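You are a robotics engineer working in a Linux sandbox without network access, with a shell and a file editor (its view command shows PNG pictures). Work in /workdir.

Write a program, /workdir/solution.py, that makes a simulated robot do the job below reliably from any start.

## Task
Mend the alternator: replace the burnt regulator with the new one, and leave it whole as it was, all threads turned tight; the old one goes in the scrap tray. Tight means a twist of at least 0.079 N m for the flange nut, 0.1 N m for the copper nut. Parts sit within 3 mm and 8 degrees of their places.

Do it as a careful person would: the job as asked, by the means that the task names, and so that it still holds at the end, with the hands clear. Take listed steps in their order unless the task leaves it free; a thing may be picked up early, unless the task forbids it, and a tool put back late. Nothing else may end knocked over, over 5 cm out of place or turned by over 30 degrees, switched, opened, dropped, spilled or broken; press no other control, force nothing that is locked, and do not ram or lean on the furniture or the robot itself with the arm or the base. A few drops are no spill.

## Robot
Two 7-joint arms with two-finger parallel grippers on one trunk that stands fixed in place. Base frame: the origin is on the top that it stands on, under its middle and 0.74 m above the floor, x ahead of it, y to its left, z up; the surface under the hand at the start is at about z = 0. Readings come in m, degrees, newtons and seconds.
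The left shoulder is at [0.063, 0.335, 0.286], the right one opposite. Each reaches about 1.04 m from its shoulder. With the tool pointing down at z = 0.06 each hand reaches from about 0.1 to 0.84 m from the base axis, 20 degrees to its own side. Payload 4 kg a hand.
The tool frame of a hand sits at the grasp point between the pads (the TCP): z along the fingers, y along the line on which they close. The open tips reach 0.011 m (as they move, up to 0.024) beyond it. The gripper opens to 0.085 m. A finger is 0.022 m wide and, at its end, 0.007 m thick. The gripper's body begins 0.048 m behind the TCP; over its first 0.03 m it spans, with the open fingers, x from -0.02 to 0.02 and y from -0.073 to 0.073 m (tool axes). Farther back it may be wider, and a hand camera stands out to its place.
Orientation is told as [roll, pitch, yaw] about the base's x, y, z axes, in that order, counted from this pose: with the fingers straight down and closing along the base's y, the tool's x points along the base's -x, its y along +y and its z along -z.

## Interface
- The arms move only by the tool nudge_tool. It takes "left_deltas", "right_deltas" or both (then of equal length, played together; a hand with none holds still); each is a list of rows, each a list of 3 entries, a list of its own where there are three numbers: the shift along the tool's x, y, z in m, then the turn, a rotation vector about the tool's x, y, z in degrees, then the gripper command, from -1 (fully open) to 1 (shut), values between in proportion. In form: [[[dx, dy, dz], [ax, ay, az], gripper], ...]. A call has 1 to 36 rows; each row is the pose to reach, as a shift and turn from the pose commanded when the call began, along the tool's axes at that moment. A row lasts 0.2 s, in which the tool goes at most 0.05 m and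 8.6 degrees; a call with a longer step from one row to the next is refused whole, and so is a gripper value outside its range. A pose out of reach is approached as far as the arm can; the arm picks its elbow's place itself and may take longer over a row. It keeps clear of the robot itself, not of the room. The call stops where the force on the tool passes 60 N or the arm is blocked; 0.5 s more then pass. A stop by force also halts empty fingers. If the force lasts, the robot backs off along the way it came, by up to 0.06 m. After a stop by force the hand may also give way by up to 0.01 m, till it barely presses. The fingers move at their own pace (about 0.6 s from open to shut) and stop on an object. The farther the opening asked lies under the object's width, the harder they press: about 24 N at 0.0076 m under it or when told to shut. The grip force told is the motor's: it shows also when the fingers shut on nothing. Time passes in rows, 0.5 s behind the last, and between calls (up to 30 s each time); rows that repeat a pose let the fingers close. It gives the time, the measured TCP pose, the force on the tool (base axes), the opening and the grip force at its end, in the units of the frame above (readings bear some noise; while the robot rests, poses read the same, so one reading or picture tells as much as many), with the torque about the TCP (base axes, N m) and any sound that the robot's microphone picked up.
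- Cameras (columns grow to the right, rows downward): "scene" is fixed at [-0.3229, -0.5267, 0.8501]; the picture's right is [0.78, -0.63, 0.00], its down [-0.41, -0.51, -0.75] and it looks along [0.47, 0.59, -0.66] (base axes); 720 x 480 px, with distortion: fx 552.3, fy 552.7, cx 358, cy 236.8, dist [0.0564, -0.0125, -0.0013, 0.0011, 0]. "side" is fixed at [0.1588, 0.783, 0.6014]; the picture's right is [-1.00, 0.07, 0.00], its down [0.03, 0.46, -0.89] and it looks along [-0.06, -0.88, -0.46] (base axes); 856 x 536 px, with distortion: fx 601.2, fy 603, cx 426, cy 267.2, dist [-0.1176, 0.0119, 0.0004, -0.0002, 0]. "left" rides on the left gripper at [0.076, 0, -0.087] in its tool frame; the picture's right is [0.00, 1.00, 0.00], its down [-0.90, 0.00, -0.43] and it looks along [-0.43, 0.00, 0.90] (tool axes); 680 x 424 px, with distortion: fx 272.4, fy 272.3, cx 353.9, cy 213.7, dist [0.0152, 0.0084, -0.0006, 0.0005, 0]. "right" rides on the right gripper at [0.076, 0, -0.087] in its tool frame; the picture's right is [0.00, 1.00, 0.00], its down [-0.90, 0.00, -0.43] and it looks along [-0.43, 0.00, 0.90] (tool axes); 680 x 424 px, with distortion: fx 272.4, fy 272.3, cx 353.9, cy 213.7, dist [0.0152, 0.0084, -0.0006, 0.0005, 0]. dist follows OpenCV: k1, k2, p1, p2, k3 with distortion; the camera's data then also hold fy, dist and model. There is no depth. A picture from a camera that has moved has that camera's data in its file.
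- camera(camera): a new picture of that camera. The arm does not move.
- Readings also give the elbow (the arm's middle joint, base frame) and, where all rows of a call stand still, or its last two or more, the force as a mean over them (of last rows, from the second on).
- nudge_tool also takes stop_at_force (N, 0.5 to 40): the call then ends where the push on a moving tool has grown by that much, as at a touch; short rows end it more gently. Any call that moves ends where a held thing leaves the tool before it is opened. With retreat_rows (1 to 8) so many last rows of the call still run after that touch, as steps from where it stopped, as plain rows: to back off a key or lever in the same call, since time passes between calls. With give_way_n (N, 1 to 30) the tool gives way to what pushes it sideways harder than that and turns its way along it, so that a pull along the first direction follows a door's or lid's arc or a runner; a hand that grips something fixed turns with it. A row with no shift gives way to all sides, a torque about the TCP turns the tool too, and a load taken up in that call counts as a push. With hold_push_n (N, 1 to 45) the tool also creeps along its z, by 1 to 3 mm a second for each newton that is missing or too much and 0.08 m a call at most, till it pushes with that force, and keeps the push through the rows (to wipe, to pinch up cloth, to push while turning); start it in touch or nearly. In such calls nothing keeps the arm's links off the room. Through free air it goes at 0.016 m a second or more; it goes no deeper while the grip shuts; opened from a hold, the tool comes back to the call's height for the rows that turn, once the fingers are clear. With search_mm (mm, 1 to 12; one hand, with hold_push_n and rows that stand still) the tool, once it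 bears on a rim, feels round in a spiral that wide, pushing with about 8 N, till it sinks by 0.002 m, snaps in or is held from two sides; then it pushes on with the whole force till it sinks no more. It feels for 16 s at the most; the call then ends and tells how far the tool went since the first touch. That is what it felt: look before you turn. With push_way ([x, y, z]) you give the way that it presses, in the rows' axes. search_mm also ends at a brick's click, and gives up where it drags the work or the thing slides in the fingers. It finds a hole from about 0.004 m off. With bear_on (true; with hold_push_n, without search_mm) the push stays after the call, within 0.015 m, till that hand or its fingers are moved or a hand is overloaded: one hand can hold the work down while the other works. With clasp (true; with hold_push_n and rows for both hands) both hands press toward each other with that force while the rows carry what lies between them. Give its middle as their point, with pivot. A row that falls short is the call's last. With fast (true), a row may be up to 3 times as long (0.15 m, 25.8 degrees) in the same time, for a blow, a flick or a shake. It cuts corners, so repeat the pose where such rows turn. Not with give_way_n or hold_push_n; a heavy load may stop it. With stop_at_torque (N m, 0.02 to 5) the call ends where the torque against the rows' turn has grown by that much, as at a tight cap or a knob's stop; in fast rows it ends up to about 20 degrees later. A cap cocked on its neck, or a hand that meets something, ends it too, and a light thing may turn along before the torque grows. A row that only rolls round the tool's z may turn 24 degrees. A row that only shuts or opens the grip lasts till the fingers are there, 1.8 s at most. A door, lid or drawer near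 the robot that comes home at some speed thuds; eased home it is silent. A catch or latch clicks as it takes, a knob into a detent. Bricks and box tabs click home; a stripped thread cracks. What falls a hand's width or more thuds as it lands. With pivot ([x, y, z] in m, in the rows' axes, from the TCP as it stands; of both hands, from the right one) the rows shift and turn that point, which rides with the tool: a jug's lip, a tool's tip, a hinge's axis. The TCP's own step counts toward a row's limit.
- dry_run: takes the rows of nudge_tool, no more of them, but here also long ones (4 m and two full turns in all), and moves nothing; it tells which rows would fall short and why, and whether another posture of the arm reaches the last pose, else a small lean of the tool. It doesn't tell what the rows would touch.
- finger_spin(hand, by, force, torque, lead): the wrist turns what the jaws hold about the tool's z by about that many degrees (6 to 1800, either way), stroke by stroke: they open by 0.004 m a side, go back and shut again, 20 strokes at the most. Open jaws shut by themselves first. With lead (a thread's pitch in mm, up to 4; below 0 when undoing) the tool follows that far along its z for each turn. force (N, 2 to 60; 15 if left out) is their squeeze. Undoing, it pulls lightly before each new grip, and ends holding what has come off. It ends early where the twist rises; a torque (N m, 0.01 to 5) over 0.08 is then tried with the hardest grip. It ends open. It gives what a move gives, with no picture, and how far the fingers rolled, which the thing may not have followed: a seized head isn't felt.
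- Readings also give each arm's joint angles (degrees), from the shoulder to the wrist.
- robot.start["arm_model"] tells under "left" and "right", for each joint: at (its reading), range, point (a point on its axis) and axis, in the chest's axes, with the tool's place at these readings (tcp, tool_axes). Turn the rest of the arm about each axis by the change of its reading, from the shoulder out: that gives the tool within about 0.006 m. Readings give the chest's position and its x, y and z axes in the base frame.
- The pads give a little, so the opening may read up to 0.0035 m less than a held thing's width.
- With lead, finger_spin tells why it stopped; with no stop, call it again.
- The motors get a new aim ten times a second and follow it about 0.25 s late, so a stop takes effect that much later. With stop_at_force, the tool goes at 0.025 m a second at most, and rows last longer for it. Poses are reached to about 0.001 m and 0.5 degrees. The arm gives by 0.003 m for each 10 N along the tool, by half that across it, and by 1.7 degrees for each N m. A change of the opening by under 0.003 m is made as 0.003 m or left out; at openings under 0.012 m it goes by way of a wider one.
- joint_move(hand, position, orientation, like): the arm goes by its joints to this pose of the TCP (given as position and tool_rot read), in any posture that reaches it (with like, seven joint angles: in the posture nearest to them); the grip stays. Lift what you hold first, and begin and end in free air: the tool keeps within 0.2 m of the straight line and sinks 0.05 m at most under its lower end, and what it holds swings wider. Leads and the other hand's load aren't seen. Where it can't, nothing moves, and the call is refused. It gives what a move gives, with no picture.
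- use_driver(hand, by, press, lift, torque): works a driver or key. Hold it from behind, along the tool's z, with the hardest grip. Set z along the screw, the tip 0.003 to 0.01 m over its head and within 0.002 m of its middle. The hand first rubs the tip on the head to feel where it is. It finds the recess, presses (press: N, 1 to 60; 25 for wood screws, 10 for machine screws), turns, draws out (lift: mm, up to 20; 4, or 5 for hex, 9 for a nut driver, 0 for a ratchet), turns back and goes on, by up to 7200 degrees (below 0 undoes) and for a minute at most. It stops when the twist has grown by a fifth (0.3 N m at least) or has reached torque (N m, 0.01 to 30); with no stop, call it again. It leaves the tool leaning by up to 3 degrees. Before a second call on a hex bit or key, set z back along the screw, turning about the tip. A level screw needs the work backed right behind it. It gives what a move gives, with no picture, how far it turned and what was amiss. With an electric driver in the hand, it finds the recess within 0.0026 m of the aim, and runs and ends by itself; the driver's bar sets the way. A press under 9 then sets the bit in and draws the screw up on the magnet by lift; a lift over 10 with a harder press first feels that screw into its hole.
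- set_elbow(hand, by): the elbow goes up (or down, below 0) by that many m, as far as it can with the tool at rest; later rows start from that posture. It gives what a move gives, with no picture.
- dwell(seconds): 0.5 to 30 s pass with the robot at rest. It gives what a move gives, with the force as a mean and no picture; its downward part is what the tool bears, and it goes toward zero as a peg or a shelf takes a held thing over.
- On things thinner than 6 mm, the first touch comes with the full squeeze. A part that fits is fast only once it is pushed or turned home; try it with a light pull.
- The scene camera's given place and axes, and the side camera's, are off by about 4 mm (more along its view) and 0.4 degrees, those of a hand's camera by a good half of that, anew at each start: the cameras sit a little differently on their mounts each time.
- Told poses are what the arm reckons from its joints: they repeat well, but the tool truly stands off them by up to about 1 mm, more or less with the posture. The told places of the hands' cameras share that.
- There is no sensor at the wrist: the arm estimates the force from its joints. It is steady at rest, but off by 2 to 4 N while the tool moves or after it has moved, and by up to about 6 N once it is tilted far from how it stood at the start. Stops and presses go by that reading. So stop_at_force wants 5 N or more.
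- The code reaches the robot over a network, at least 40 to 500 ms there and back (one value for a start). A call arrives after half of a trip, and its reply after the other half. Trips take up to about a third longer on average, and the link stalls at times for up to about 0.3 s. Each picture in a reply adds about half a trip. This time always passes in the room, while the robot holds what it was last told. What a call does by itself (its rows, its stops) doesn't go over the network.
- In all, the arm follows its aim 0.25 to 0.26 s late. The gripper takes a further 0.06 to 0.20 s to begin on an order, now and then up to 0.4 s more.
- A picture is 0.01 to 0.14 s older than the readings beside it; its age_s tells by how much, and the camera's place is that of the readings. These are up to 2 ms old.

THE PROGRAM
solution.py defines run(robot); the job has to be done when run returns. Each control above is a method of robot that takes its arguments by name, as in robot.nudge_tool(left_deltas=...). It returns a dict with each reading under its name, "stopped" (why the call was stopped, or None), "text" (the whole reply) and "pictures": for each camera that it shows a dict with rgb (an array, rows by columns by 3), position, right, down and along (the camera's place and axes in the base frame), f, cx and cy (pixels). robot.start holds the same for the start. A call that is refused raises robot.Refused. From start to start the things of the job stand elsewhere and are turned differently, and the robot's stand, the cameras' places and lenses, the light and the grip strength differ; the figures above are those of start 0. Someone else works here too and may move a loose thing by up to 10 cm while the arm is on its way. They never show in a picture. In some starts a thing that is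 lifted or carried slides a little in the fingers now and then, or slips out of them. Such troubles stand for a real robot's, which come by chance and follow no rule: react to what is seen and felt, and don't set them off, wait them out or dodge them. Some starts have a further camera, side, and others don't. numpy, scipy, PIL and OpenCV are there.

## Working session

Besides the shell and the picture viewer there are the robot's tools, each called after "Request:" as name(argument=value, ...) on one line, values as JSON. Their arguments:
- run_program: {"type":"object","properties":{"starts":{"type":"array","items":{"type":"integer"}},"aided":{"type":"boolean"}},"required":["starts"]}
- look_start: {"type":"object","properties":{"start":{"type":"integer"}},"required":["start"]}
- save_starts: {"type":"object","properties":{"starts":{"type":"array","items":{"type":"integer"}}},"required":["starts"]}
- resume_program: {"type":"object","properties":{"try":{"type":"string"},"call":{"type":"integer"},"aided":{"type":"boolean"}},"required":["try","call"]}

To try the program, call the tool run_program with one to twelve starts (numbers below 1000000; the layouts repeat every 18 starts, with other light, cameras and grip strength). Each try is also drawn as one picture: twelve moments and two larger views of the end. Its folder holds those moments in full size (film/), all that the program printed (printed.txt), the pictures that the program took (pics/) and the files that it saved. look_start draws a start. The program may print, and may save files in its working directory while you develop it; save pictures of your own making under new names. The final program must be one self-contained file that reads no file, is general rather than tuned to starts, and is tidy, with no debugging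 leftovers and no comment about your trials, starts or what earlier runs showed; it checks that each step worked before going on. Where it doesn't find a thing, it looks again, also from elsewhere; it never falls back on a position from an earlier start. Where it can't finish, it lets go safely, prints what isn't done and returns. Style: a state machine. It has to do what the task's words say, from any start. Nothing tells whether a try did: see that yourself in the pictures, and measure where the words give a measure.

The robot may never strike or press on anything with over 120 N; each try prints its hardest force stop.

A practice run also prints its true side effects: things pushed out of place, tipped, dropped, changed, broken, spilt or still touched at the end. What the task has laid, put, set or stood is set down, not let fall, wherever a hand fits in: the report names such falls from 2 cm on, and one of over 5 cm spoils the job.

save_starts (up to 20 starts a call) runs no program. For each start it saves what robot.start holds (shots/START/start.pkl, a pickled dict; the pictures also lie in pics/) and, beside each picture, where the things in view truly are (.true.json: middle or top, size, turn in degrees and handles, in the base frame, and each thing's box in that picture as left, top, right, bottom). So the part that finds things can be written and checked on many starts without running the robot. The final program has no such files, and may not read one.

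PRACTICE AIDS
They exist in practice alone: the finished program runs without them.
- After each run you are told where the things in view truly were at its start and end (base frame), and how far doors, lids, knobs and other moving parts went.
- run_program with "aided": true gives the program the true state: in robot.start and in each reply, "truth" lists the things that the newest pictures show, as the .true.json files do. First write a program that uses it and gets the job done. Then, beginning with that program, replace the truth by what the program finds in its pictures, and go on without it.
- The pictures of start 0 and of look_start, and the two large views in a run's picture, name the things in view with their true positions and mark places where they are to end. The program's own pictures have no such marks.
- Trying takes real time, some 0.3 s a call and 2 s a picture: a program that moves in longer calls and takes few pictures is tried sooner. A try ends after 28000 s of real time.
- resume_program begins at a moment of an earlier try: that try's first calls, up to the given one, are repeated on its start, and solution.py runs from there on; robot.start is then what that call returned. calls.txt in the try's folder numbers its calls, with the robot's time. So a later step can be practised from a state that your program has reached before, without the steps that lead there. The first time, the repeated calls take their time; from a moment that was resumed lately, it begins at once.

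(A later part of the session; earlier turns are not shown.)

```bash
cd /workdir; cat src/e_bench.py
```

```text
# ---------------------------------------------------------------------------- the bench

WORK_AREA = (-50, 560, -380, 380)
HOVER, APPROACH = 45, 30


@dataclass(eq=False)
class Grasp:
    """Where the hand takes a part, in the part's frame.

    serves tells whether the part can be fitted from this grasp or, if it is tipped, turned over.
    flaw grows as it holds the part off its middle or askew.
    """
    pose: np.ndarray
    width: float
    opening: float
    serves: bool = True
    flaw: float = 0.0

    @property
    def least(self):
        """The least opening at which it holds. From a grasp that only moves it, a part may turn."""
        return self.width - 3 if self.serves else 0.5 * self.width

    def leant(self, lean, shift):
        """The same grasp, shifted along the pads and leant over the fingertips' lower corner."""
        corner = frame(11 * np.sign(lean), 0, -finger_reach(self.width))
        return replace(self, pose=self.pose @ frame(shift) @ corner @ motion(turn=(0, lean, 0)) @ inverse(corner))

    def cramped(self, lean, shift, aside):
        """The same grasp with the jaws less open, and leant over one fingertip's outer edge too."""
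        opening = self.width + 8
        edge = frame(0, -np.sign(aside) * (opening / 2 + 7.5), -finger_reach(self.width))
        pose = self.leant(lean, shift).pose @ edge @ motion(turn=(aside, 0, 0)) @ inverse(edge)
        return replace(self, pose=pose, opening=opening, serves=self.serves and shift == aside == 0)

    def resembles(self, other):
        step = inverse(self.pose) @ other.pose
        return np.linalg.norm(step[:3, 3]) < 10 and angle_of(step) < 20


@dataclass(eq=False)
class Kind:
    """What parts of one kind share while they rest on the same side.

    travel is the way from clear of the studs to the seat. A tipped kind leans by tilt toward
    its x, and is let go with the hand leaning back by lean.
    """
    shape: Shape
    bodies: tuple
    grasps: list
    travel: float
    symmetry: int = 360
    pitch: float = 0.0
    thread: float = 0.0
    tilt: float = 0.0
    lean: float = 0.0

    @property
    def round(self):
        """Whether it may lie or sit turned any way."""
        return self.symmetry < 360

    @property
    def big(self):
        return self.shape.radius > 30

    @property
    def least_score(self):
        """How well it has to show where it is expected. Small and tipped parts show faintly."""
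        return 0.85 if self.big and not self.tilt else 0.65

    @cached_property
    def skin(self):
        return np.vstack([body.skin(8) for body in self.bodies])

    @cached_property
    def other_grasps(self):
        """Grasps all over it that only serve to move it."""
        shape, grasps = self.shape, []
        points = np.vstack([shape.outline, *(apply(shape.pose, solid.skin(3)) for solid in shape.solids)])
        for yaw, x in itertools.product(range(0, 360, 15), steps_within(shape.radius - 4, 7)):
            hand = frame(yaw=yaw) @ frame(x=x)
            along, across, up = apply(inverse(hand), points).T
            tips = up[abs(along) < 11].max(initial=20.5) - 18
            whole, inner = (across[(abs(along) < half) & (up > tips)] for half in (13, 7))
            if len(inner) and (width := np.ptp(whole)) < min(60, np.ptp(inner) + 1.5):
                pose = hand @ frame(0, whole.min() + width / 2, tips + finger_reach(width))
                flaw = apart(pose, frame()) / 5 + 4 * abs(math.sin(math.radians(2 * yaw))) * (not self.round)
                grasps.append(Grasp(pose, width, width + 12, False, flaw))
        return grasps

    def tipped(self, tilt, grasps, lean=64, yaw=0, symmetry=360, shape=None):
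        """The same part, turned by yaw about its own axis and then tipped over."""
        shape, rest = shape or self.shape, motion(turn=(0, tilt, 0)) @ frame(yaw=yaw)
        points = apply(rest, shape.outline)
        low, high = points.min(0), points.max(0)
        rest = frame(*-(low + high)[:2] / 2, -low[2]) @ rest
        bodies = tuple(body.moved(rest) for body in self.bodies)
        return Kind(shape.moved(rest), bodies, grasps, self.travel, symmetry, tilt=tilt, lean=lean)


def grasps_about(x, z, width, yaws):
    return [Grasp(frame(x, 0, z, yaw), width, width + 14) for yaw in yaws]


def turning(x, z, width, yaws=(0,), lean=0):
    """Grasps of a tipped part at x, from which it can be turned over."""
    return [grasp.leant(lean, -4 if lean else 6) for grasp in grasps_about(x, z, width, yaws)]


def round_kind(shape, radius, height, width, grip_height, travel, symmetry=360, **more):
    grasps = grasps_about(0, grip_height, width, range(30, 390, 60 if symmetry == 60 else 15))
    return Kind(shape, (column(circle(0, 0, radius, 12), 0, height),), grasps, travel, symmetry, **more)


def nut_rests(flange, flats, bore, pitch, thread, travel):
    nut = round_kind(nut_shape(flange, flats, bore), flange / 2, 8.8, flats, 26.5, travel, 60,
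                     pitch=pitch, thread=thread)
    on_side, on_head = (lying_nut_shape(flange, flats, bore, on_flat) for on_flat in (True, False))
    return (nut, nut.tipped(104, turning(-3.5, 26.5, flange), shape=on_side),
            nut.tipped(180, turning(0, 26.5, flange, range(0, 360, 15)), symmetry=15, shape=on_head))


FLANGE_NUT_RESTS = nut_rests(14, 10.1, 6, pitch=1.0, thread=6.3, travel=18)
COPPER_NUT_RESTS = nut_rests(17, 12.9, 8, pitch=1.25, thread=7.5, travel=20)
BUSH = round_kind(bush_shape(), 10.5, 12, 20.9, 26, 32, symmetry=15)
BUSH_RESTS = BUSH, BUSH.tipped(90, turning(0, 27, 20.9))
COVER = replace(round_kind(cover_shape(), 66, 48, 27.1, 57, 64),
                bodies=(column(circle(0, 0, 66, 12), 0, 32), column(circle(0, 0, 14, 8), 32, 48)))
COVER_RESTS = COVER, COVER.tipped(
    180, [Grasp(frame(z=52, yaw=yaw) @ frame(y=-63), 3, 20) for yaw in range(0, 360, 15)],
    shape=hollow_cover_shape())
GUARD = Kind(guard_shape(), (box((-17.5, 12.5), (-12.5, 12.5), (0, 23)),), grasps_about(2, 35, 24.7, (0, 180)), 27)
GUARD_RESTS = (GUARD, GUARD.tipped(61, turning(0, 27, 24.7), yaw=180),
               GUARD.tipped(90, turning(0, 28, 24.7, lean=26)),
               GUARD.tipped(180, turning(-2.5, 29, 24.7, lean=26)))
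REGULATOR = Kind(
    regulator_shape(), (box((-29.4, 16.5), (-21.6, 21.6), (0, 22)), box((-6.4, 6.4), (-46.4, 46.4), (0, 24))),
    grasps_about(-20, 25, 43.9, (0, 180)), 45)
NEW_RESTS = (REGULATOR, REGULATOR.tipped(90, turning(-5, 45.5, 43.9, lean=26)),
             REGULATOR.tipped(90, turning(-3, 62, 14, lean=15), yaw=180, lean=70),
             REGULATOR.tipped(180, turning(0, 28, 46, (0, 180), lean=45), lean=76, yaw=90))
BURNT_RESTS = (REGULATOR, *(replace(kind, grasps=[]) for kind in NEW_RESTS[1:]))


class Place(enum.Enum):
    SEAT, HAND, LOOSE, TRAY, UNKNOWN = range(5)


@dataclass(eq=False)
class Part:
    """rests are the kinds as which it can lie, the upright one first; kind is how it lies now.

    seat is in the alternator's frame. rise is how far a nut that is not tight stands above it.
    strayed tells that it has been searched for and found since it was last set down.
    misses tells as which kind, where and with which grasp it has not been got since it was last held.
    """
    name: str
    colour: object
    rests: tuple
    seat: np.ndarray
    place: Place = Place.SEAT
    pose: np.ndarray = None
    rise: float = None
    strayed: bool = False
    misses: list = field(default_factory=list)

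    def __post_init__(self):
        self.kind = self.rests[0]

    def missed(self, kind, pose):
        """The grasps with which it has not been got from here, when it was taken to lie so."""
        return [grasp for other, place, grasp in self.misses
                if kind is other and math.dist(pose[:3, 3], place[:3, 3]) < 8]

    @property
    def look_height(self):
        """The hand's height above it for a close look."""
        return self.rests[0].grasps[0].pose[2, 3] + HOVER

    @property
    def leans(self):
        return abs(lean_of(self.pose)).max() > 0.01

    @property
    def astray(self):
        """Whether it lies about otherwise than upright at a place that was chosen for it."""
        return self.place is Place.LOOSE and (self.strayed or self.kind.tilt > 0)

    @property
    def on_top(self):
        """Whether it is on the alternator, in its seat or not."""
        return self.place is Place.SEAT or self.place is Place.LOOSE and self.pose[2, 3] > 100


@cache
def hand_skin(opening):
    return np.vstack([solid.skin(8) for solid in (*finger_solids(opening), *WRIST_SOLIDS)])


def gap(poses, points, obstacles):
    """The least distance from the obstacles that the points keep at all these poses."""
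    points = np.vstack([apply(pose, points) for pose in poses]).astype(np.float32)
    low, high = points.min(0) - 30, points.max(0) + 30
    return min([solid.gap(points).min() for solid in obstacles
                if (solid.corners.max(0) > low).all() and (solid.corners.min(0) < high).all()] + [30])


def over_table(point):
    return WORK_AREA[0] < point[0] < WORK_AREA[1] and WORK_AREA[2] - 30 < point[1] < WORK_AREA[3] + 30


class Bench:
    """What is known of the table and of what stands on it."""
    CELL = 4
    XS, YS = np.arange(-40, 621, CELL), np.arange(-420, 521, CELL)
    CELLS = level(lattice(XS, YS), 0)

    def __init__(self, parts):
        self.parts = parts
        self.alternator = self.wall = self.leaflet = self.tray = self.bare = None
        self.kept_free, self.spoilt = [], []

    def on_alternator(self, solids):
        return [solid.moved(self.alternator) for solid in solids]

    def landmarks(self, alternator=True):
        """The big things, as far as they have been found."""
        solids = [*POST_SOLIDS, *(column(circle(60, y, 58, 12), 0, 340) for y in (-330, 330))]
        if alternator and self.alternator is not None:
            solids += self.on_alternator(ALTERNATOR_SOLIDS)
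        if self.wall is not None:
            solids.append(WALL_SOLID.moved(self.wall))
        if self.leaflet is not None:
            solids.append(LEAFLET_SOLID.moved(self.leaflet))
        if self.tray is not None:
            solids += [wall.moved(self.tray) for wall in TRAY_WALLS]
        return solids

    def lying(self, but=None):
        return [body.moved(part.pose) for part in self.parts for body in part.kind.bodies
                if part.place in (Place.LOOSE, Place.TRAY) and part is not but]

    def obstacles(self, but=None, alternator=True):
        return self.landmarks(alternator) + self.lying(but)

    def superstructure(self):
        """What stands on the alternator: its studs and the parts that are seated."""
        seated = [body.moved(part.seat) for part in self.parts for body in part.kind.bodies
                  if part.place is Place.SEAT]
        return self.on_alternator([*STUD_SOLIDS, *seated])

    def in_tray(self, part):
        return TRAY_SOLID.moved(self.tray).gap(apply(part.pose, part.kind.skin) + (0, 0, 1)).max() < 0

    def ground(self, part, eye, top):
        """Places in view on which a lost part may lie, with the alternator's top so high."""
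        plate, body = self.on_alternator(ALTERNATOR_SOLIDS[:2])
        open_cells = binary_dilation(self.bare.reshape(len(self.XS), -1), iterations=4).ravel()
        for solid in self.landmarks():
            open_cells |= solid.gap(self.CELLS) < 60
        cells = self.CELLS[open_cells & (np.linalg.norm(self.CELLS[:, :2] - eye[:2], axis=1) < 1.2 * eye[2])]
        places = (cells[:, None] + level(lattice((-1, 1), (-1, 1)), 0)).reshape(-1, 3)
        for solid, z in ((TRAY_SOLID.moved(self.tray), TRAY_FLOOR), (plate, 12), (body, top)):
            places[solid.gap(places + (0, 0, 1)) < 0, 2] = z
        for solid in self.landmarks() if part.kind.big else self.obstacles(but=part):
            places = places[~solid.blocks(eye, places + (0, 0, 8), swell=-1) | (places[:, 2] == top)]
        return places[self.vacant(part, places)]

    def vacant(self, part, places):
        """Which of the places are not taken up by a bolt or a part. A big part may push others away."""
        solids = self.on_alternator(BOLT_SOLIDS) + ([] if part.kind.big else self.lying(but=part))
        solids += self.superstructure() if part.rests[0].pitch else []
        return np.all([solid.gap(places + (0, 0, 5)) > 3.5 for solid in solids], axis=0)

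    def was_bare(self, pose):
        return self.bare[np.linalg.norm(self.CELLS - pose[:3, 3], axis=1).argmin()] and pose[2, 3] < 1

    def room(self, arm, pose, opening, obstacles):
        """How clear the hand stays when it comes to this pose along its fingers."""
        skin = hand_skin(round(opening))
        if not (arm.reaches(pose) and arm.reaches(raised(pose, 110))) or apply(pose, skin)[:, 2].min() < 0.5:
            return -1
        return gap([pose, *(raised(pose @ frame(z=APPROACH), by) for by in (0, 30))], skin, obstacles)

    def lookout(self, arm, pose, above, wrists=(0, 60, -60, 120, -120)):
        """A free pose of the hand, at least so high above this one, from which its camera sees it."""
        obstacles, spot = self.obstacles(), pose[None, :3, 3] + (0, 0, 8)
        screens = [solid for solid in obstacles if solid.gap(spot) > 8]
        for hidden, more, back, wrist in itertools.product((False, True), (0, 50, 110, 180), (-0.3, 0.3), wrists):
            hand = arm.with_wrist(raised(pose, above + more), wrist) @ frame(x=back * (above + more))
            eye = (hand @ arm.mount)[:3, 3]
            if (arm.reaches(hand) and over_table(hand[:3, 3])
                    and (hidden or not any(solid.blocks(eye, spot) for solid in screens))
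                    and gap([hand, raised(hand, 40)], hand_skin(WIDE), obstacles) >= 15):
                return hand
        return None

    def elbow_room(self, part, reserved=()):
        """For each cell, how far the bare table goes on about it when the part is away."""
        free = self.bare.copy()
        for solid in (*self.obstacles(but=part), *reserved, TRAY_SOLID.moved(self.tray)):
            free &= solid.gap(self.CELLS + (0, 0, 4)) > 0
        for spot in self.spoilt:
            free &= np.linalg.norm(self.CELLS - spot[:3, 3], axis=1) > 10
        free = np.pad(free.reshape(len(self.XS), -1), 1).astype(np.uint8)
        return self.CELL * cv2.distanceTransform(free, cv2.DIST_L2, 5)[1:-1, 1:-1]

    def turning_spots(self, arm, part, release):
        """Poses on the table at which the leaning hand can let go of the part, the best first."""
        distance, obstacles = self.elbow_room(part), self.obstacles(but=part)
        skin, places = hand_skin(round(release.opening)), self.CELLS[:, :2]
        low, spare = skin[apply(release.pose, skin)[:, 2] < 25], distance.ravel() - part.kind.shape.radius
        span = np.linalg.norm(places - arm.shoulder[:2], axis=1)
        in_reach = np.minimum(span - NEAREST, FARTHEST - span)
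        worth = (np.minimum(spare, 55) + np.minimum(in_reach, 50)
                 - 0.05 * np.linalg.norm(places - self.alternator[:2, 3], axis=1))
        usable = (spare >= 5) & (in_reach > 20) & (places[:, 0] > 40) & (places % (4 * self.CELL) == 0).all(1)
        for place in places[usable][np.argsort(-worth[usable])]:
            poses = [frame(*place, yaw=yaw) for yaw in range(0, 360, 15)]
            for pose in sorted(poses, key=lambda pose: abs(abs(arm.wrist_at(pose)) - 50)):
                hand = pose @ release.pose
                cells = ((apply(hand, low)[:, :2] - places[0]) / self.CELL).round().astype(int)
                forearm = between(*arm.links(hand), 30)
                if (distance[tuple(np.clip(cells, 0, np.array(distance.shape) - 1).T)].all()
                        and over_table(forearm[-1])
                        and all(solid.gap(forearm).min() > 60 for solid in obstacles)
                        and self.room(arm, hand, release.opening, obstacles) >= 8
                        and gap(arm.righting(hand), skin, obstacles) >= 8):
                    yield pose

    def spots(self, arm, part, near):
        """Bare places for a part, the handiest first: for each, the poses in which it fits there."""
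        distance = self.elbow_room(part, self.kept_free)
        steps, yaws = self.CELL * np.arange(-17, 18), np.arange(0, 360, 15)
        spare = []
        for yaw in yaws:
            patch = apply(frame(yaw=-yaw), level(lattice(steps, steps), 4))
            footprint = np.any([body.gap(patch) < 1 for body in part.kind.bodies], axis=0)
            spare.append(cv2.erode(distance, footprint.reshape(len(steps), -1).astype(np.uint8)).ravel())
        spare, places = np.array(spare), self.CELLS[:, :2]
        span = np.linalg.norm(places - arm.shoulder[:2], axis=1)
        cost = np.linalg.norm(places - near[:2, 3], axis=1) - 12 * np.minimum(spare.max(0), 38)
        usable = ((spare.max(0) >= 8) & (span > NEAREST + 10) & (span < FARTHEST - 30)
                  & (places[:, 0] > 20) & (np.abs(places[:, 1]) <= arm.shoulder[1] + 10))
        while usable.any():
            best = np.where(usable, cost, np.inf).argmin()
            usable &= np.linalg.norm(places - places[best], axis=1) > 15
            enough = spare[:, best] >= max(8, min(24, spare[:, best].max() - 4))
            yield [frame(*places[best], yaw=yaw) for yaw in yaws[enough]]

    def way(self, arm, goal, load=()):
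        """A clear way up, across and down to the goal, as low as can be, or None."""
        start, obstacles = arm.aim, self.obstacles()
        points = np.vstack([hand_skin(round(max(arm.opening, arm.jaws))), *load])
        lowest = max(start[2, 3], goal[2, 3], 100 if apart(start, goal) > 30 else 0)
        heights = [*np.arange(lowest, max(lowest, 400) + 1, 15), *np.arange(100, lowest, 30)]
        middle = frame(*(start[:3, 3] + goal[:3, 3]) / 2)
        for margin, ahead, z in itertools.product((10, 3), (None, 50, 110), heights):
            hubs = [] if ahead is None else [
                arm.with_wrist(frame(x=ahead) @ middle, arm.wrist_at(end)) for end in (start, goal)]
            corners = [at_height(corner, max(z, corner[2, 3])) for corner in (start, *hubs, goal)]
            across = [arm.under_ceiling(pose) for pose in corners[:1] + arm.lines(corners, 22, 16)]
            if all(map(arm.reaches, across[1:])) and gap(across, points, obstacles) >= margin:
                across = [arm.under_ceiling(pose) for pose in corners[:1] + arm.lines(corners, 35, 7.5)]
                poses = arm.lines([start, *across, goal])
                if arm.can_follow(poses):
                    return poses + [goal]
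        return None
```

```bash
cd /workdir; sed -n 1,360p src/f_job.py
```

```text
# ---------------------------------------------------------------------------- the job

SURVEY_VIEWS = [frame(x, y, 380, -90) for x, y in ((330, 170), (305, -205), (120, -225), (170, 100))]
MORE_VIEWS = [frame(x, y, 330, -60) for x, y in ((250, -40), (150, -120), (290, 270), (400, 40))]
SWEEP = [frame(x, y) for x, y in lattice(range(30, 551, 130), range(-330, 451, 130))]
MEETING = frame(380, 0, 440)
STROKE = 240
FEELERS = ((0, 0), (1.3, 0), (-1.3, 0), (0, 1.3), (0, -1.3), (2.6, 0), (-2.6, 0))
MOST_TRIES = 14


class State(enum.Enum):
    (SURVEY, NEXT, TAKE_OFF, PICK_UP, PUT_ASIDE, TURN_OVER, HAND_OVER, SCRAP, FIT, TIGHTEN,
     SEARCH, BACK_OFF, INSPECT, GIVE_UP, DONE) = range(15)


class Job:
    """The state machine. Each state is a method that does one step and names the next state."""

    def __init__(self, robot):
        self.left, self.right = Arm(robot, "left"), Arm(robot, "right")
        self.arm = self.right
        self.cover = Part("alternator cover", dark, COVER_RESTS, frame(z=COVER_SEAT))
        self.layers = [
            Part("copper nut", copper, COPPER_NUT_RESTS, frame(*TERMINAL, COVER_TOP + 12)),
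            Part("insulating bush", red, BUSH_RESTS, frame(*TERMINAL, COVER_TOP)),
            *(Part("flange nut", grey, FLANGE_NUT_RESTS, frame(*stud, COVER_TOP)) for stud in STUDS),
            self.cover, Part("slip ring guard", grey, GUARD_RESTS, frame(z=HUB_TOP))]
        self.burnt = Part("burnt regulator", brown, BURNT_RESTS, frame(STUDS[0][0], 0, HUB_TOP))
        self.new = Part("new regulator", blue, NEW_RESTS, self.burnt.seat, Place.UNKNOWN)
        self.bench = Bench([*self.layers, self.burnt, self.new])
        self.part = self.grasp = self.grip = None
        self.felt, self.trims = [], 0

    def run(self):
        state, visits = State.SURVEY, collections.Counter()
        while state is not State.DONE:
            visits[state, self.part] += 1
            if state in (State.BACK_OFF, State.PICK_UP) and visits[state, self.part] > MOST_TRIES:
                state = State.GIVE_UP
            try:
                state = self.step(state)
            except Exception as trouble:
                print(f"{self.part.name if self.part else 'survey'}: {trouble}")
                state = State.BACK_OFF

    def step(self, state):
        return getattr(self, state.name.lower())()

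    # ------------------------------------------------------------------------ states

    def survey(self):
        arm, bench = self.use(self.left), self.bench
        views = [self.view(pose) for pose in SURVEY_VIEWS]
        bench.wall = bench.leaflet = bench.tray = None
        bench.alternator = guess = self.find(views, "alternator", COVER_PATTERN, POST_SOLIDS)
        bench.leaflet = self.find(views, "leaflet", LEAFLET_PATTERN, bench.landmarks())
        bench.wall = self.find(views, "wall", WALL_PATTERN, bench.landmarks(), (450, 800, -5, 5))
        close = [self.view(arm.with_wrist(at_height(guess, z), wrist) @ frame(x=-15))
                 for z, wrist in ((270, 0), (220, 120), (220, 0), (220, -120))]
        bench.alternator, share = calibrate(close, [views[0], views[3]], guess)
        if share < 0.55:
            raise Trouble("the alternator is not seen well")
        bench.tray = self.find(views, "scrap tray", TRAY_PATTERN, bench.landmarks())
        self.new.pose = self.find(views, "new regulator", REGULATOR_PATTERN, bench.landmarks())
        self.new.place = Place.LOOSE
        bench.bare = bare_table(views, bench.CELLS, bench.landmarks())
        for body in bench.lying():
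            bench.bare |= body.gap(bench.CELLS) < 8
        bench.kept_free = [COVER.bodies[0].moved(self.parking(self.cover, COVER.grasps[0]))]
        return State.NEXT

    def next(self):
        for self.part in self.layers:
            if self.part.astray and self.way_to_take():
                return State.PICK_UP
        self.part = self.due()
        if self.part is None:
            return State.INSPECT
        return State.TAKE_OFF if self.part.place is Place.SEAT else State.PICK_UP

    def take_off(self):
        part = self.part
        self.use(self.left)
        if part.kind.pitch:
            self.unscrew()
        else:
            self.grasp = next(iter(self.good_grasps(self.left, part.kind.grasps, self.seat(part))), None)
            self.take(self.seat(part))
        self.lift()
        if part.kind.pitch:
            self.trim_camera()
        return self.errand()

    def pick_up(self):
        self.locate()
        self.take(self.part.pose)
        self.lift()
        return self.errand()

    def put_aside(self):
        if self.part is self.cover:
            self.bench.kept_free = []
        pose = self.parking(self.part, self.grasp)
        self.bench.spoilt.append(pose)
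        self.set_down(pose, Place.LOOSE)
        self.bench.spoilt.pop()
        return State.NEXT

    def turn_over(self):
        arm, part, release = self.arm, self.part, self.leaning_release()
        pose = self.turning_spot(release)
        hand = pose @ release.pose
        self.bench.spoilt.append(pose)
        *way, upright = arm.righting(hand)
        self.travel(upright)
        lowered = arm.lean(way[::-1]) and (arm.feel(hand, step=5, force=7) or arm.pose[2, 3] < hand[2, 3] + 8)
        if lowered and self.holds():
            self.bench.spoilt.pop()
            part.pose, part.place = pose, Place.UNKNOWN
            arm.set_jaws(release.opening)
            arm.go(arm.aim @ frame(z=30), step=10)
        arm.play(arm.righting(arm.aim))
        if part.place is Place.HAND:
            raise Trouble("it has not been turned over")
        return State.SEARCH

    def hand_over(self):
        """Turns the overturned cover up: one hand holds it on edge, and the other takes it by its hub."""
        giver, part, grasp = self.arm, self.part, COVER.grasps[0]
        taker = self.right if giver is self.left else self.left
        self.travel(MEETING)
        giver.go(MEETING @ motion(turn=(-90 * giver.sign, 0, 0)))
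        self.check_hold()
        cover = giver.pose @ inverse(self.grip) @ part.kind.shape.pose
        hand = motion(apply(cover @ grasp.pose, (0, 0, 3)), (-90 * taker.sign, 0, 0)) @ motion(turn=(0, 20, 0))
        if taker.go(hand @ frame(z=70)) and taker.feel(hand, step=5):
            taker.set_jaws(SHUT)
        if abs(taker.opening - grasp.width) < 2:
            self.arm, part.kind, self.grip = taker, COVER, inverse(cover) @ taker.pose
            self.grasp = replace(grasp, pose=self.grip)
        free = giver if self.arm is taker else taker
        free.set_jaws(grasp.opening)
        free.play(free.lines([free.aim, free.aim @ frame(z=70), free.aside]))
        self.arm.go(MEETING)
        if part.kind is not COVER:
            raise Trouble("the other hand has not taken it")
        return State.PUT_ASIDE

    def scrap(self):
        self.find_tray()
        middle, obstacles = raised(self.bench.tray, TRAY_FLOOR), self.bench.obstacles()
        poses = [middle @ frame(yaw=yaw) @ frame(x=6) for yaw in range(0, 360, 15)]
        best = max(poses, key=lambda pose: self.merit(self.arm, pose, self.grasp, obstacles))
        if self.merit(self.arm, best, self.grasp, obstacles) < 0:
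            return State.PUT_ASIDE
        self.set_down(best, Place.TRAY)
        return State.NEXT

    def fit(self):
        arm, part, kind = self.arm, self.part, self.part.kind
        seat = self.seat(part)
        if kind.round:
            seat = arm.with_wrist(seat, STROKE / 2 if kind.pitch else 0) @ frame(yaw=-yaw_of(self.grip))
        self.travel(raised(seat @ self.grip, kind.travel))
        taken = self.grip
        for feeler in FEELERS:
            self.grip = self.seen_grip(taken)
            goal = raised(seat, kind.thread) @ self.grip @ frame(*feeler)
            arm.go(at_height(goal, self.clear_height()), step=10)
            arm.go(at_height(goal, self.clear_height()))
            arm.feel(raised(goal, -2))
            self.check_hold()
            if arm.pose[2, 3] < goal[2, 3] + (2.8 if kind.pitch else 5):
                break
            arm.go(at_height(arm.aim, self.clear_height()), step=5)
        else:
            raise Trouble("it does not go on")
        part.place, part.pose = Place.SEAT, seat
        if kind.pitch:
            part.rise = kind.thread
            return State.TIGHTEN
        self.let_go()
        self.confirm_seat()
        return State.NEXT

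    def tighten(self):
        arm, part, kind = self.arm, self.part, self.part.kind
        while part.rise > 1.3 * kind.pitch:
            self.stroke(-STROKE)
            self.regrip_nut(STROKE if part.rise > 1.3 * kind.pitch else STROKE / 2)
        for _ in range(5):
            if arm.spin(360, kind.pitch, 0.12):
                break
        part.rise = 0.0
        self.regrip_nut(60 * round(1 - arm.wrist / 60))
        self.find_flats()
        if arm.pose[2, 3] > (self.seat(part) @ self.grasp.pose)[2, 3] + 2.5:
            raise Trouble("it has stuck above its seat")
        self.turn_till_jaws_part()
        self.let_go()
        part.rise = None
        return State.NEXT

    def search(self):
        part = self.part
        part.strayed = True
        if part.pose[2, 3] > 100 and apart(part.pose, self.bench.alternator) < 120 and self.find_on_stud():
            return State.NEXT
        for poses in self.search_rounds():
            self.use(self.left)
            pictures = [picture for picture in map(self.view_if_possible, poses) if picture]
            if any(map(self.recognise, self.likely_places(pictures))):
                return State.NEXT
        print(f"{part.name}: it is not to be found")
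        return State.GIVE_UP

    def back_off(self):
        part = self.part
        if part is None:
            return State.SURVEY
        if part.place is Place.HAND:
            if self.holds():
                return State.PUT_ASIDE
            part.pose = self.arm.pose @ inverse(self.grip)
        elif part.place is Place.SEAT:
            part.pose = self.seat(part)
        elif part.place is Place.LOOSE:
            part.misses.append((part.kind, part.pose, self.grasp))
        part.place = Place.UNKNOWN
        self.let_go()
        return State.SEARCH

    def inspect(self):
        self.use(self.left)
        self.part, in_tray = self.burnt, inverse(self.bench.tray) @ self.burnt.pose
        picture = self.find_tray()
        guesses = self.bench.tray @ in_tray, self.bench.tray @ frame(yaw=180) @ in_tray
        if all(sight(picture, self.burnt.kind, guess, (4, 4, 0, 0, 0, 5)) is None for guess in guesses):
            raise Trouble("it is not in the tray")
        self.withdraw()
        print("The alternator is mended.")
        return State.DONE

    def give_up(self):
        for _ in range(3):
            try:
                if self.laden and self.holds():
                    self.put_aside()
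                self.let_go()
                self.withdraw()
                break
            except Exception as trouble:
                print(f"letting go: {trouble}")
        if self.burnt.place is not Place.TRAY:
            print("Not done: the burnt regulator is not in the scrap tray.")
        for part in (self.new, *reversed(self.layers)):
            if part.place is not Place.SEAT:
                print(f"Not done: the {part.name} is not in its place.")
            elif part.rise is not None:
                print(f"Not done: the {part.name} is not tight.")
        return State.DONE

    # ------------------------------------------------------------------------ looking

    def view(self, pose):
        self.travel(pose)
        return self.arm.look()

    def view_if_possible(self, pose):
        try:
            return self.view(pose)
        except NoWay:
            return None

    def find(self, views, name, pattern, screens, area=WORK_AREA):
        """Finds a thing by its colours in these pictures, to which more are added if need be."""
        for pose in [None, *MORE_VIEWS, *SURVEY_VIEWS]:
            if pose is not None:
                views.append(self.view(pose))
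            found, score = search(views, pattern, area, screens)
            if score > 0.45:
                return found
        raise Trouble(f"the {name} is not to be seen")

    def find_tray(self):
        bench, screens = self.bench, self.bench.on_alternator(ALTERNATOR_SOLIDS)
        views = [self.view(bench.lookout(self.arm, bench.tray, 200))]
        bench.tray = self.find(views, "scrap tray", TRAY_PATTERN, screens, about(bench.tray, 120))
        return views[-1]

    def locate(self):
        """Brings a hand over the loose part, and follows it if it has been moved."""
        part = self.part
        for _ in range(4):
            way = self.way_to_take()
            if way is None:
                raise Trouble("no hand can get at it")
            self.use(way[0])
            self.grasp = way[1]
            self.travel(part.pose @ self.grasp.pose @ frame(z=HOVER), self.grasp.opening)
            slack = (2, 2, 1, 2, 2, 4) if part.leans else (3, 3, 0, 0, 0, 8)
            before = part.pose
            pose = sight(self.arm.look(), part.kind, before, slack, least=part.kind.least_score)
            if pose is None:
                raise Trouble("it is not where it was")
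            part.pose = pose
            if apart(pose, before) < 4 and angle_of(inverse(before) @ pose) < (8 if part.kind.big else 20):
                return
        raise Trouble("it is not seen clearly")

    def seen_grip(self, taken):
        """How the part sits in the fingers, in which it may have turned or slid down since it was taken."""
        self.check_hold()
        kind, picture = self.part.kind, self.arm.look()
        pads, expected = picture.hand @ frame(z=-18), picture.hand @ inverse(taken)
        for down in (1.5, 0.1):
            slack = (1.5, 0.2, down, 0, 0, 0) if kind.round else (1.5, 0.3, down, 0, 4, 4 * (kind is not REGULATOR))
            pose = sight(picture, kind, expected, slack, pads)
            if pose is not None and (pose @ inverse(expected) @ pads)[2, 3] < pads[2, 3] + 0.8:
                return inverse(pose) @ picture.hand
        return taken

    def trim_camera(self):
        """Mends the camera's place by a nut that is known to be in the middle of the fingers."""
        arm, picture = self.arm, self.arm.look()
        pose = sight(picture, self.part.kind, picture.hand @ inverse(self.grip), (1, 1, 0, 0, 0, 0))
        if pose is not None and apart(pose, picture.hand) < 2.5:
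            self.trims += 1
            shift = -(inverse(picture.hand) @ pose)[:2, 3] / self.trims
            arm.mount_error = inverse(arm.mount) @ frame(*shift) @ arm.mount @ arm.mount_error

    def confirm_seat(self):
        part = self.part
        slack = (0.4, 0.4, 2.5, 0, 0, 0) if part.kind.round else (0.7, 0.7, 2, 2, 2, 8)
        pose = sight(self.arm.look(), part.kind, self.seat(part), slack)
        if pose is None or not self.sits(pose):
            raise Trouble("it does not sit in its place")

    def sits(self, pose):
        """Whether the part is seen in its seat. A picture tells a small part's height only roughly."""
        kind, miss = self.part.kind, inverse(self.seat(self.part)) @ pose
        return (np.linalg.norm(miss[:2, 3]) < 3 and abs(miss[2, 3]) < (3 if kind.big else 7)
                and (kind.round or abs(yaw_of(miss)) < 4.5 and angle_of(miss) < 7))

    def find_on_stud(self):
        """Looks whether the lost part is in its seat, or on the way down to it."""
        part, kind, seat = self.part, self.part.rests[0], self.seat(self.part)
        picture = self.view(self.bench.lookout(self.use(self.left), seat, part.look_height))
        slack = (0.5, 0.5, 4, 0, 0, 0) if kind.round else (1.5, 1.5, 5, 4, 4, 6)
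        pose = sight(picture, kind, raised(seat, 5), slack, least=1.35 if kind is GUARD else 1.1)
        if pose is None or len(part.missed(kind, pose)) >= 2:
            return False
        part.kind = kind
        if kind.pitch:
            part.rise = np.clip(pose[2, 3] - seat[2, 3] - 0.5, 0, kind.thread)
        part.pose, part.place = pose, Place.SEAT if kind.pitch or self.sits(pose) else Place.LOOSE
        return True
```

```bash
cd /workdir; sed -n 361,720p src/f_job.py
```

```text
    def search_rounds(self):
        """Poses from which to look for the lost part: about where it was, from high up, then all over."""
        last = at_height(self.part.pose, 0)
        near = [last @ frame(*spot) for spot in [(0, 0), *circle(0, 0, 100, 4)]]
        yield [self.bench.lookout(self.left, spot, 220) for spot in near]
        yield MORE_VIEWS + SURVEY_VIEWS
        spots = sorted(SWEEP, key=lambda spot: apart(spot, last))
        for first in range(0, len(spots), 4):
            yield [self.bench.lookout(self.left, spot, 150, (60, -60, 0)) for spot in spots[first:first + 4]]

    def likely_places(self, pictures):
        """Where the pictures show something like the lost part; what is new on the table comes first."""
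        part, bench, likely = self.part, self.bench, []
        top = COVER_TOP if self.cover.place is Place.SEAT else HUB_TOP
        grounds = [(picture, bench.ground(part, picture.eye, top)) for picture in pictures]
        matches = [(score + 0.2 * bench.was_bare(pose) - apart(pose, part.pose) / 2000, pose)
                   for (picture, places), kind in itertools.product(grounds, part.rests)
                   for score, pose in scan(picture, kind, part.colour, places)
                   if len(part.missed(kind, pose)) < 3]
        for _, pose in sorted(matches, key=lambda match: -match[0]):
            if all(apart(pose, other) > 10 for other in likely):
                likely.append(pose)
        return likely[:6]

    def likely_rests(self, pictures, guess, leaning=False):
        """Score, kind and pose for each way the part may lie, the best first. A side shows faintly."""
        part, ways = self.part, []
        slack = (2.5, 2.5, 0, 0, 0, 60) if guess[2, 3] != HUB_TOP else (3, 3, 5, 6, 6, 60)
        for kind in part.rests:
            score, pose = rate_in_all(pictures, kind, guess, slack)
            if leaning:
                better, leant = rate_leaning(pictures, kind, guess)
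                score, pose = (better, leant) if better > score + 0.1 else (score, pose)
            middle, faint = apply(pose, [kind.shape.middle]), 0 < kind.tilt < 180 and not kind.big
            if any(picture.tinted(part.colour, kind.shape, middle) for picture in pictures):
                ways.append((score + 0.2 * (faint - len(part.missed(kind, pose))), kind, pose))
        return sorted(ways, key=lambda way: -way[0])

    def recognise(self, guess):
        """Looks closely, from up to three sides, whether the lost part lies here, and how."""
        part, bench, pictures, ways = self.part, self.bench, [], []
        arm = self.use(self.right if bench.lookout(self.left, guess, part.look_height) is None else self.left)
        for wrists in ((0, 40, -40), (120, 80), (-120, -80)):
            if picture := self.view_if_possible(bench.lookout(arm, guess, part.look_height, wrists)):
                pictures.append(picture)
                ways = self.likely_rests(pictures, guess)
                doubt = max([1.1] + [way[0] for way in ways[1:]]) + 0.25
                if not ways or not (0.45 if part.kind.big else 0.7) <= ways[0][0] <= doubt:
                    break
        if ways and part.kind.big and len(pictures) > 1 and ways[0][0] < 1.35:
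            ways = self.likely_rests(pictures, guess, leaning=True)
        if not ways:
            return False
        score, kind, pose = ways[0]
        least = 0.95 if kind.big else 0.75 if bench.was_bare(pose) else 1.15
        if score < least or not bench.vacant(part, pose[None, :3, 3]):
            return False
        part.kind, part.pose, part.place = kind, pose, Place.LOOSE
        if part is self.burnt and bench.in_tray(part) and self.way_to_take() is None:
            part.place = Place.TRAY
        return True

    # ------------------------------------------------------------------------ handling

    def seat(self, part):
        return self.bench.alternator @ part.seat

    def clear_height(self):
        """The hand's height at which what it holds is clear of the studs."""
        return (self.seat(self.part) @ self.grip)[2, 3] + self.part.kind.travel

    def due(self):
        """The part whose turn it is to come off or to go on, or None."""
        if self.burnt.on_top:
            return next(part for part in (*self.layers, self.burnt) if part.on_top)
        if self.burnt.place is not Place.TRAY:
            return self.burnt
        return next((part for part in (self.new, *reversed(self.layers))
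                     if part.place is not Place.SEAT or part.rise is not None), None)

    def errand(self):
        """What is to be done with the part in the hand."""
        if self.part is self.burnt:
            return State.SCRAP if self.arm is self.left else State.PUT_ASIDE
        if self.grasp.serves and self.part is self.cover and self.part.kind.tilt:
            return State.HAND_OVER
        if not self.grasp.serves or self.arm is self.right:
            return State.PUT_ASIDE
        if self.part.kind.tilt:
            return State.TURN_OVER
        return State.FIT if self.part is self.due() else State.PUT_ASIDE

    def travel(self, goal, jaws=None):
        """Goes to a pose by a clear way, with what the hand holds."""
        arm = self.arm
        if goal is None:
            raise NoWay("the arm cannot get there")
        load = [apply(inverse(self.grip), self.part.kind.skin)] if self.laden else []
        arm.jaws = arm.jaws if jaws is None else jaws
        arm.unwind_wrist()
        for again in (False, True):
            if again or arm.twisted:
                self.untwist(arm.wrist_at(goal), load)
            there = self.move(goal, load)
            if there and not arm.twisted:
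                break
        if not there:
            raise NoWay("there is no clear way for the arm")
        if self.laden:
            self.check_hold()

    def move(self, goal, load):
        """Goes to the goal if there is a clear way, and tells whether there is."""
        poses = self.bench.way(self.arm, goal, load)
        if poses and not self.arm.play(poses):
            raise Trouble(f"the arm has not got there ({self.arm.stopped})")
        return bool(poses)

    def untwist(self, wrist, load):
        """Gives the arm an easy posture, high above the things."""
        arm, hub = self.arm, frame(270, -30 * self.arm.sign, 400)
        if not self.move(arm.with_wrist(hub, arm.wrist), load):
            arm.rise(hub[2, 3] - arm.aim[2, 3])
        if arm.pose[2, 3] > 340:
            arm.untwist(arm.with_wrist(hub, wrist))

    def withdraw(self):
        self.travel(self.arm.aside, WIDE)

    def use(self, arm):
        """Lets this arm do the work, with the other out of its way."""
        if arm is not self.arm:
            self.withdraw()
            self.arm = arm
        return arm

    @property
    def laden(self):
        return self.part is not None and self.part.place is Place.HAND

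    def holds(self):
        return self.arm.jaws == SHUT and self.arm.opening > self.grasp.least

    def check_hold(self):
        if not self.holds():
            raise Trouble("it has slipped out of the fingers")

    def merit(self, arm, pose, grasp, obstacles):
        """How good it is to hold a part so at this pose; below zero it cannot be done."""
        hand = pose @ grasp.pose
        room = self.bench.room(arm, hand, grasp.opening, obstacles)
        return -1 if room < 1.5 else 4 + min(room, 12) - abs(arm.wrist_at(hand)) / 50

    def good_grasps(self, arm, grasps, pose, least=0):
        """Those of the grasps with which the part can be taken at this pose, the best first."""
        part, bench = self.part, self.bench
        obstacles = bench.obstacles(but=part, alternator=not part.on_top)
        astray = inverse(self.seat(part)) @ pose
        if part.on_top and (apart(astray, frame()) > 5 or not part.kind.round and angle_of(astray) > 10):
            obstacles += bench.superstructure()
        round_seat, worths = bench.landmarks(alternator=False), {}
        for grasp in grasps:
            here, bonus = self.merit(arm, pose, grasp, obstacles), 0
            if grasp.serves and arm is self.left:
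                turns_freely = part.kind.round or part.kind.tilt
                there = 0 if turns_freely else self.merit(arm, self.seat(part), grasp, round_seat)
                bonus = 20 + 2 * there if there >= 0 else 0
            if here >= least and (bonus or not grasp.serves or arm is self.right):
                worths[grasp] = here + bonus - grasp.flaw
        return sorted(worths, key=worths.get, reverse=True)

    def way_to_take(self):
        """With which arm and grasp the loose part can be taken up, or None. Untried grasps come first."""
        part, again = self.part, None
        plain, tried = part.kind.grasps + part.kind.other_grasps, part.missed(part.kind, part.pose)
        cramped = [[grasp.cramped(side * lean, -side * shift, aside) for grasp in plain
                    for side, aside in itertools.product((1, -1) if shift else (1,), {-across, across})]
                   for across in (0, 10) for lean, shift in ((0, 0), (0, 6), (15, 4), (30, 7), (45, 11))]
        leasts, choices = (6, 0) if part.astray else (0,), (part.kind.grasps, plain, *cramped)
        for least, grasps, arm in itertools.product(leasts, choices, (self.left, self.right)):
            for grasp in self.good_grasps(arm, grasps, part.pose, least):
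                if not any(map(grasp.resembles, tried)):
                    return arm, grasp
                again = again or (arm, grasp)
        return again

    def leaning_release(self):
        """How the hand stands over the table when it lets the tipped part tumble upright."""
        kind, lean = self.part.kind, lean_of(frame(yaw=-yaw_of(self.grip)) @ self.grip)[1]
        hand = motion(turn=(0, max(lean - kind.tilt, -kind.lean), 0))
        lowest = min(apply(hand @ inverse(self.grip), kind.shape.outline)[:, 2].min(),
                     apply(hand, hand_skin(round(self.arm.opening)))[:, 2].min() - 2)
        return Grasp(raised(hand, -lowest), self.grasp.width, self.grasp.width + 24, serves=False)

    def turning_spot(self, release):
        arm = self.left
        for pose in itertools.islice(self.bench.turning_spots(arm, self.part, release), 150):
            way = arm.righting(pose @ release.pose)[::-1]
            if arm.can_follow(arm.lines([arm.aim, at_height(arm.aim, 200), *way, pose @ release.pose])):
                return pose
        raise Trouble("there is no room to turn it over")

    def parking(self, part, grasp):
        """A pose on the table at which the part can be set down and taken up again."""
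        obstacles = self.bench.obstacles(but=part)
        again = grasp if grasp.serves else part.kind.grasps[0]
        near = part.pose if part is self.new else self.seat(part)
        for least in (12, 6):
            for poses in self.bench.spots(self.left, part, near):
                merits = [min(self.merit(arm, pose, one, obstacles)
                              for arm, one in {(self.arm, grasp), (self.left, again)}) for pose in poses]
                if max(merits) >= least:
                    return poses[np.argmax(merits)]
        raise Trouble("there is no room for it on the table")

    def take(self, pose):
        """Comes down on the part at this pose and shuts the fingers on it."""
        arm, part, grasp = self.arm, self.part, self.grasp
        if grasp is None:
            raise Trouble("the hand cannot get at it")
        hand = pose @ grasp.pose
        self.travel(hand @ frame(z=APPROACH), grasp.opening)
        if not arm.feel(hand, step=5):
            if arm.pose[2, 3] > hand[2, 3] + 4:
                raise Trouble("the fingers have met something")
            arm.go(raised(arm.pose, 1.5), touching=True)
        arm.set_jaws(SHUT)
        if part.kind.pitch:
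            self.find_flats()
        if not grasp.least + 1 < arm.opening < grasp.width + 2:
            raise Trouble("the fingers have not taken it")
        part.misses = []
        x, _, z = (inverse(hand) @ arm.pose)[:3, 3]
        self.grip = grasp.pose @ frame(x, 0, z)

    def lift(self):
        """Lifts the part in the fingers clear of what it is on."""
        arm, part, start = self.arm, self.part, self.arm.aim
        height = max(self.clear_height(), start[2, 3] + 5) if part.on_top else start[2, 3] + 20
        part.place, part.rise = Place.HAND, None
        lifted = arm.feel(at_height(start, height), step=5, force=15)
        self.check_hold()
        if not lifted:
            arm.feel(start)
            self.let_go()
            raise Trouble("it does not come off")

    def set_down(self, pose, place):
        arm, part = self.arm, self.part
        hand = pose @ self.grip
        self.travel(raised(hand, 35))
        arm.feel(raised(hand, -1), step=5, force=7)
        self.check_hold()
        if arm.pose[2, 3] > hand[2, 3] + 10:
            raise Trouble("something is in the way of setting it down")
        held = arm.pose @ inverse(self.grip)
        part.pose, part.place, part.strayed = frame(*held[:2, 3], pose[2, 3], yaw_of(held)), place, False
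        self.let_go()
        seen = sight(arm.look(), part.kind, part.pose, (2, 2, 0, 0, 0, 4), least=part.kind.least_score)
        if seen is None:
            raise Trouble("it does not lie where it was set down")
        part.pose = seen

    def let_go(self):
        arm = self.arm
        arm.set_jaws(max(self.grasp.opening if self.grasp else WIDE, arm.jaws))
        arm.rise(HOVER, step=15)

    # ------------------------------------------------------------------------ nuts

    def nut_pose(self):
        return raised(self.seat(self.part), self.part.rise or 0)

    def regrip_nut(self, turn):
        place = (self.nut_pose() @ self.grasp.pose)[:3, 3]
        if not self.arm.regrip(turn, self.grasp.opening, frame(*place, yaw_of(self.arm.aim))):
            raise Trouble(f"the wrist has been stopped ({self.arm.stopped})")
        self.check_hold()

    def feel_stud(self):
        """Mends the alternator's place by where the jaws are drawn when they hold a nut on its stud."""
        across, middle = self.arm.pose[:2, 1], self.bench.alternator[:2, 3]
        self.felt.append((across, across @ (self.arm.pose[:2, 3] - self.seat(self.part)[:2, 3] + middle)))
        ways, places = map(np.array, zip(*self.felt))
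        middle += np.linalg.solve(ways.T @ ways + 0.5 * np.eye(2), ways.T @ (places - ways @ middle))

    def find_flats(self):
        """Regrips until the jaws lie on two flats."""
        arm, grasp = self.arm, self.grasp
        turn = math.copysign(17, -arm.wrist_at(arm.aim))
        for _ in range(6):
            if arm.opening < grasp.width + 0.55:
                return
            if arm.opening > 1.16 * grasp.width + 0.6:
                arm.set_jaws(grasp.opening)
                arm.go(raised(arm.aim, 1.5), touching=True)
                arm.set_jaws(SHUT)
            else:
                arm.regrip(turn, grasp.opening)
        raise Trouble("the jaws do not find its flats")

    def stroke(self, turn):
        part = self.part
        rise = min((part.rise or 0) + part.kind.pitch * turn / 360, part.kind.thread + 0.7)
        if not self.arm.roll(turn, rise - (part.rise or 0)):
            raise Trouble(f"the turn has been stopped ({self.arm.stopped})")
        part.rise = rise

    def turn_till_jaws_part(self):
        """Turns on until the nut's corners force the jaws apart, which takes more than the twist asked."""
        flats = self.arm.opening
        for _ in range(24):
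            self.arm.roll(-5)
            flats = min(flats, self.arm.opening)
            if self.arm.opening > flats + 0.65:
                return
        raise Trouble("it does not get tight")

    def comes_free(self):
        """Tries with a light pull whether the nut is off its thread."""
        arm, before = self.arm, self.arm.aim
        height = arm.pose[2, 3]
        arm.go(raised(before, 3), touching=True)
        if arm.pose[2, 3] > height + 1.6:
            return True
        arm.go(before, touching=True)
        return False

    def unscrew(self):
        arm, part, nut = self.arm, self.part, self.nut_pose()
        self.grasp = min(part.kind.grasps, key=lambda grasp: abs(arm.wrist_at(nut @ grasp.pose) + STROKE / 2))
        self.take(nut)
        self.grip = self.grasp.pose
        for _ in range(16):
            self.stroke(STROKE)
            if part.rise > part.kind.thread - 1.2 * part.kind.pitch and self.comes_free():
                return
            self.feel_stud()
            self.regrip_nut(-STROKE)
            self.feel_stud()
        raise Trouble("it does not come off its thread")


def run(robot):
    Job(robot).run()
```

```bash
cd /workdir; cat dev/edge2.py; cat dev/l.sh; cat runs/047_start128/printed.txt | cut -c1-200 | head -40; wc -l runs/047_start128/log.txt
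```

```text
# dev: stand the new regulator on its edge, and have the program recover it
NOSE=Grasp(frame(21,0,27),14,26)
class EdgeJob(Job):
    tips=0
    def good_grasps(self,arm,grasps,pose,least=0):
        if self.tips<1 and grasps is REGULATOR.grasps and arm is self.left and self.merit(arm,pose,NOSE,self.bench.obstacles(but=self.part))>0: return [NOSE]
        return Job.good_grasps(self,arm,grasps,pose,least)
    def tip(self):
        part,arm=self.part,self.arm; self.tips+=1
        hand=motion(turn=(0,-84,0))
        lowest=min(apply(hand@inverse(self.grip),part.kind.shape.outline)[:,2].min(),apply(hand,hand_skin(44))[:,2].min()-2)
        hand=raised(hand,1-lowest); self.bench.kept_free=[]
        pose=self.turning_spot(Grasp(hand,self.grasp.width,self.grasp.width+24,False))
        *way,up=arm.righting(pose@hand); self.travel(up); arm.lean(way[::-1]); arm.feel(pose@hand)
        arm.set_jaws(self.grasp.width+24); arm.robot.dwell(seconds=1.5); arm.go(arm.aim@frame(z=40),step=10)
        part.pose,part.place=pose,Place.UNKNOWN; arm.play(arm.righting(arm.aim))
        t=truth_of(arm.robot.last,part.name,pose); log('DROP',part.name,P4(pose),t and (t['centre'],t['tilt']))
        return State.SEARCH
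    def next(self): self.part=self.new; return State.PICK_UP
    def put_aside(self):
        if self.arm is self.left and self.grasp.serves and not self.part.kind.tilt:
            log('NOTE OK')
            if self.grasp is NOSE or self.tips: return self.tip() if self.tips<1 else State.DONE
        return Job.put_aside(self)
    def run(self):
        state=State.SURVEY; fails=0
        while state is not State.DONE and fails<8 and self.arm.robot.n<200:
            try: state=self.step(state)
            except Exception as e:
                print(self.part and self.part.name,e); state=State.BACK_OFF; fails+=1
DevJob=EdgeJob
#!/bin/bash
# l.sh RUN from to : compact log between two call numbers
awk -v a=$2 -v b=$3 '/^  [0-9]+ /{n=$1} n>=a&&n<=b&&!/ pic$/' /workdir/runs/$1/log.txt | sed 's/ q=\[[^]]*\]//; s/ Tz=[-0-9.]*//; s/ gf=[0-9.]*//; s/  */ /g; s/\[ /[/g; s/, /,/g' | cut -c1-${4:-170}
end PUT_ASIDE new regulator 550
198 runs/047_start128/log.txt
```

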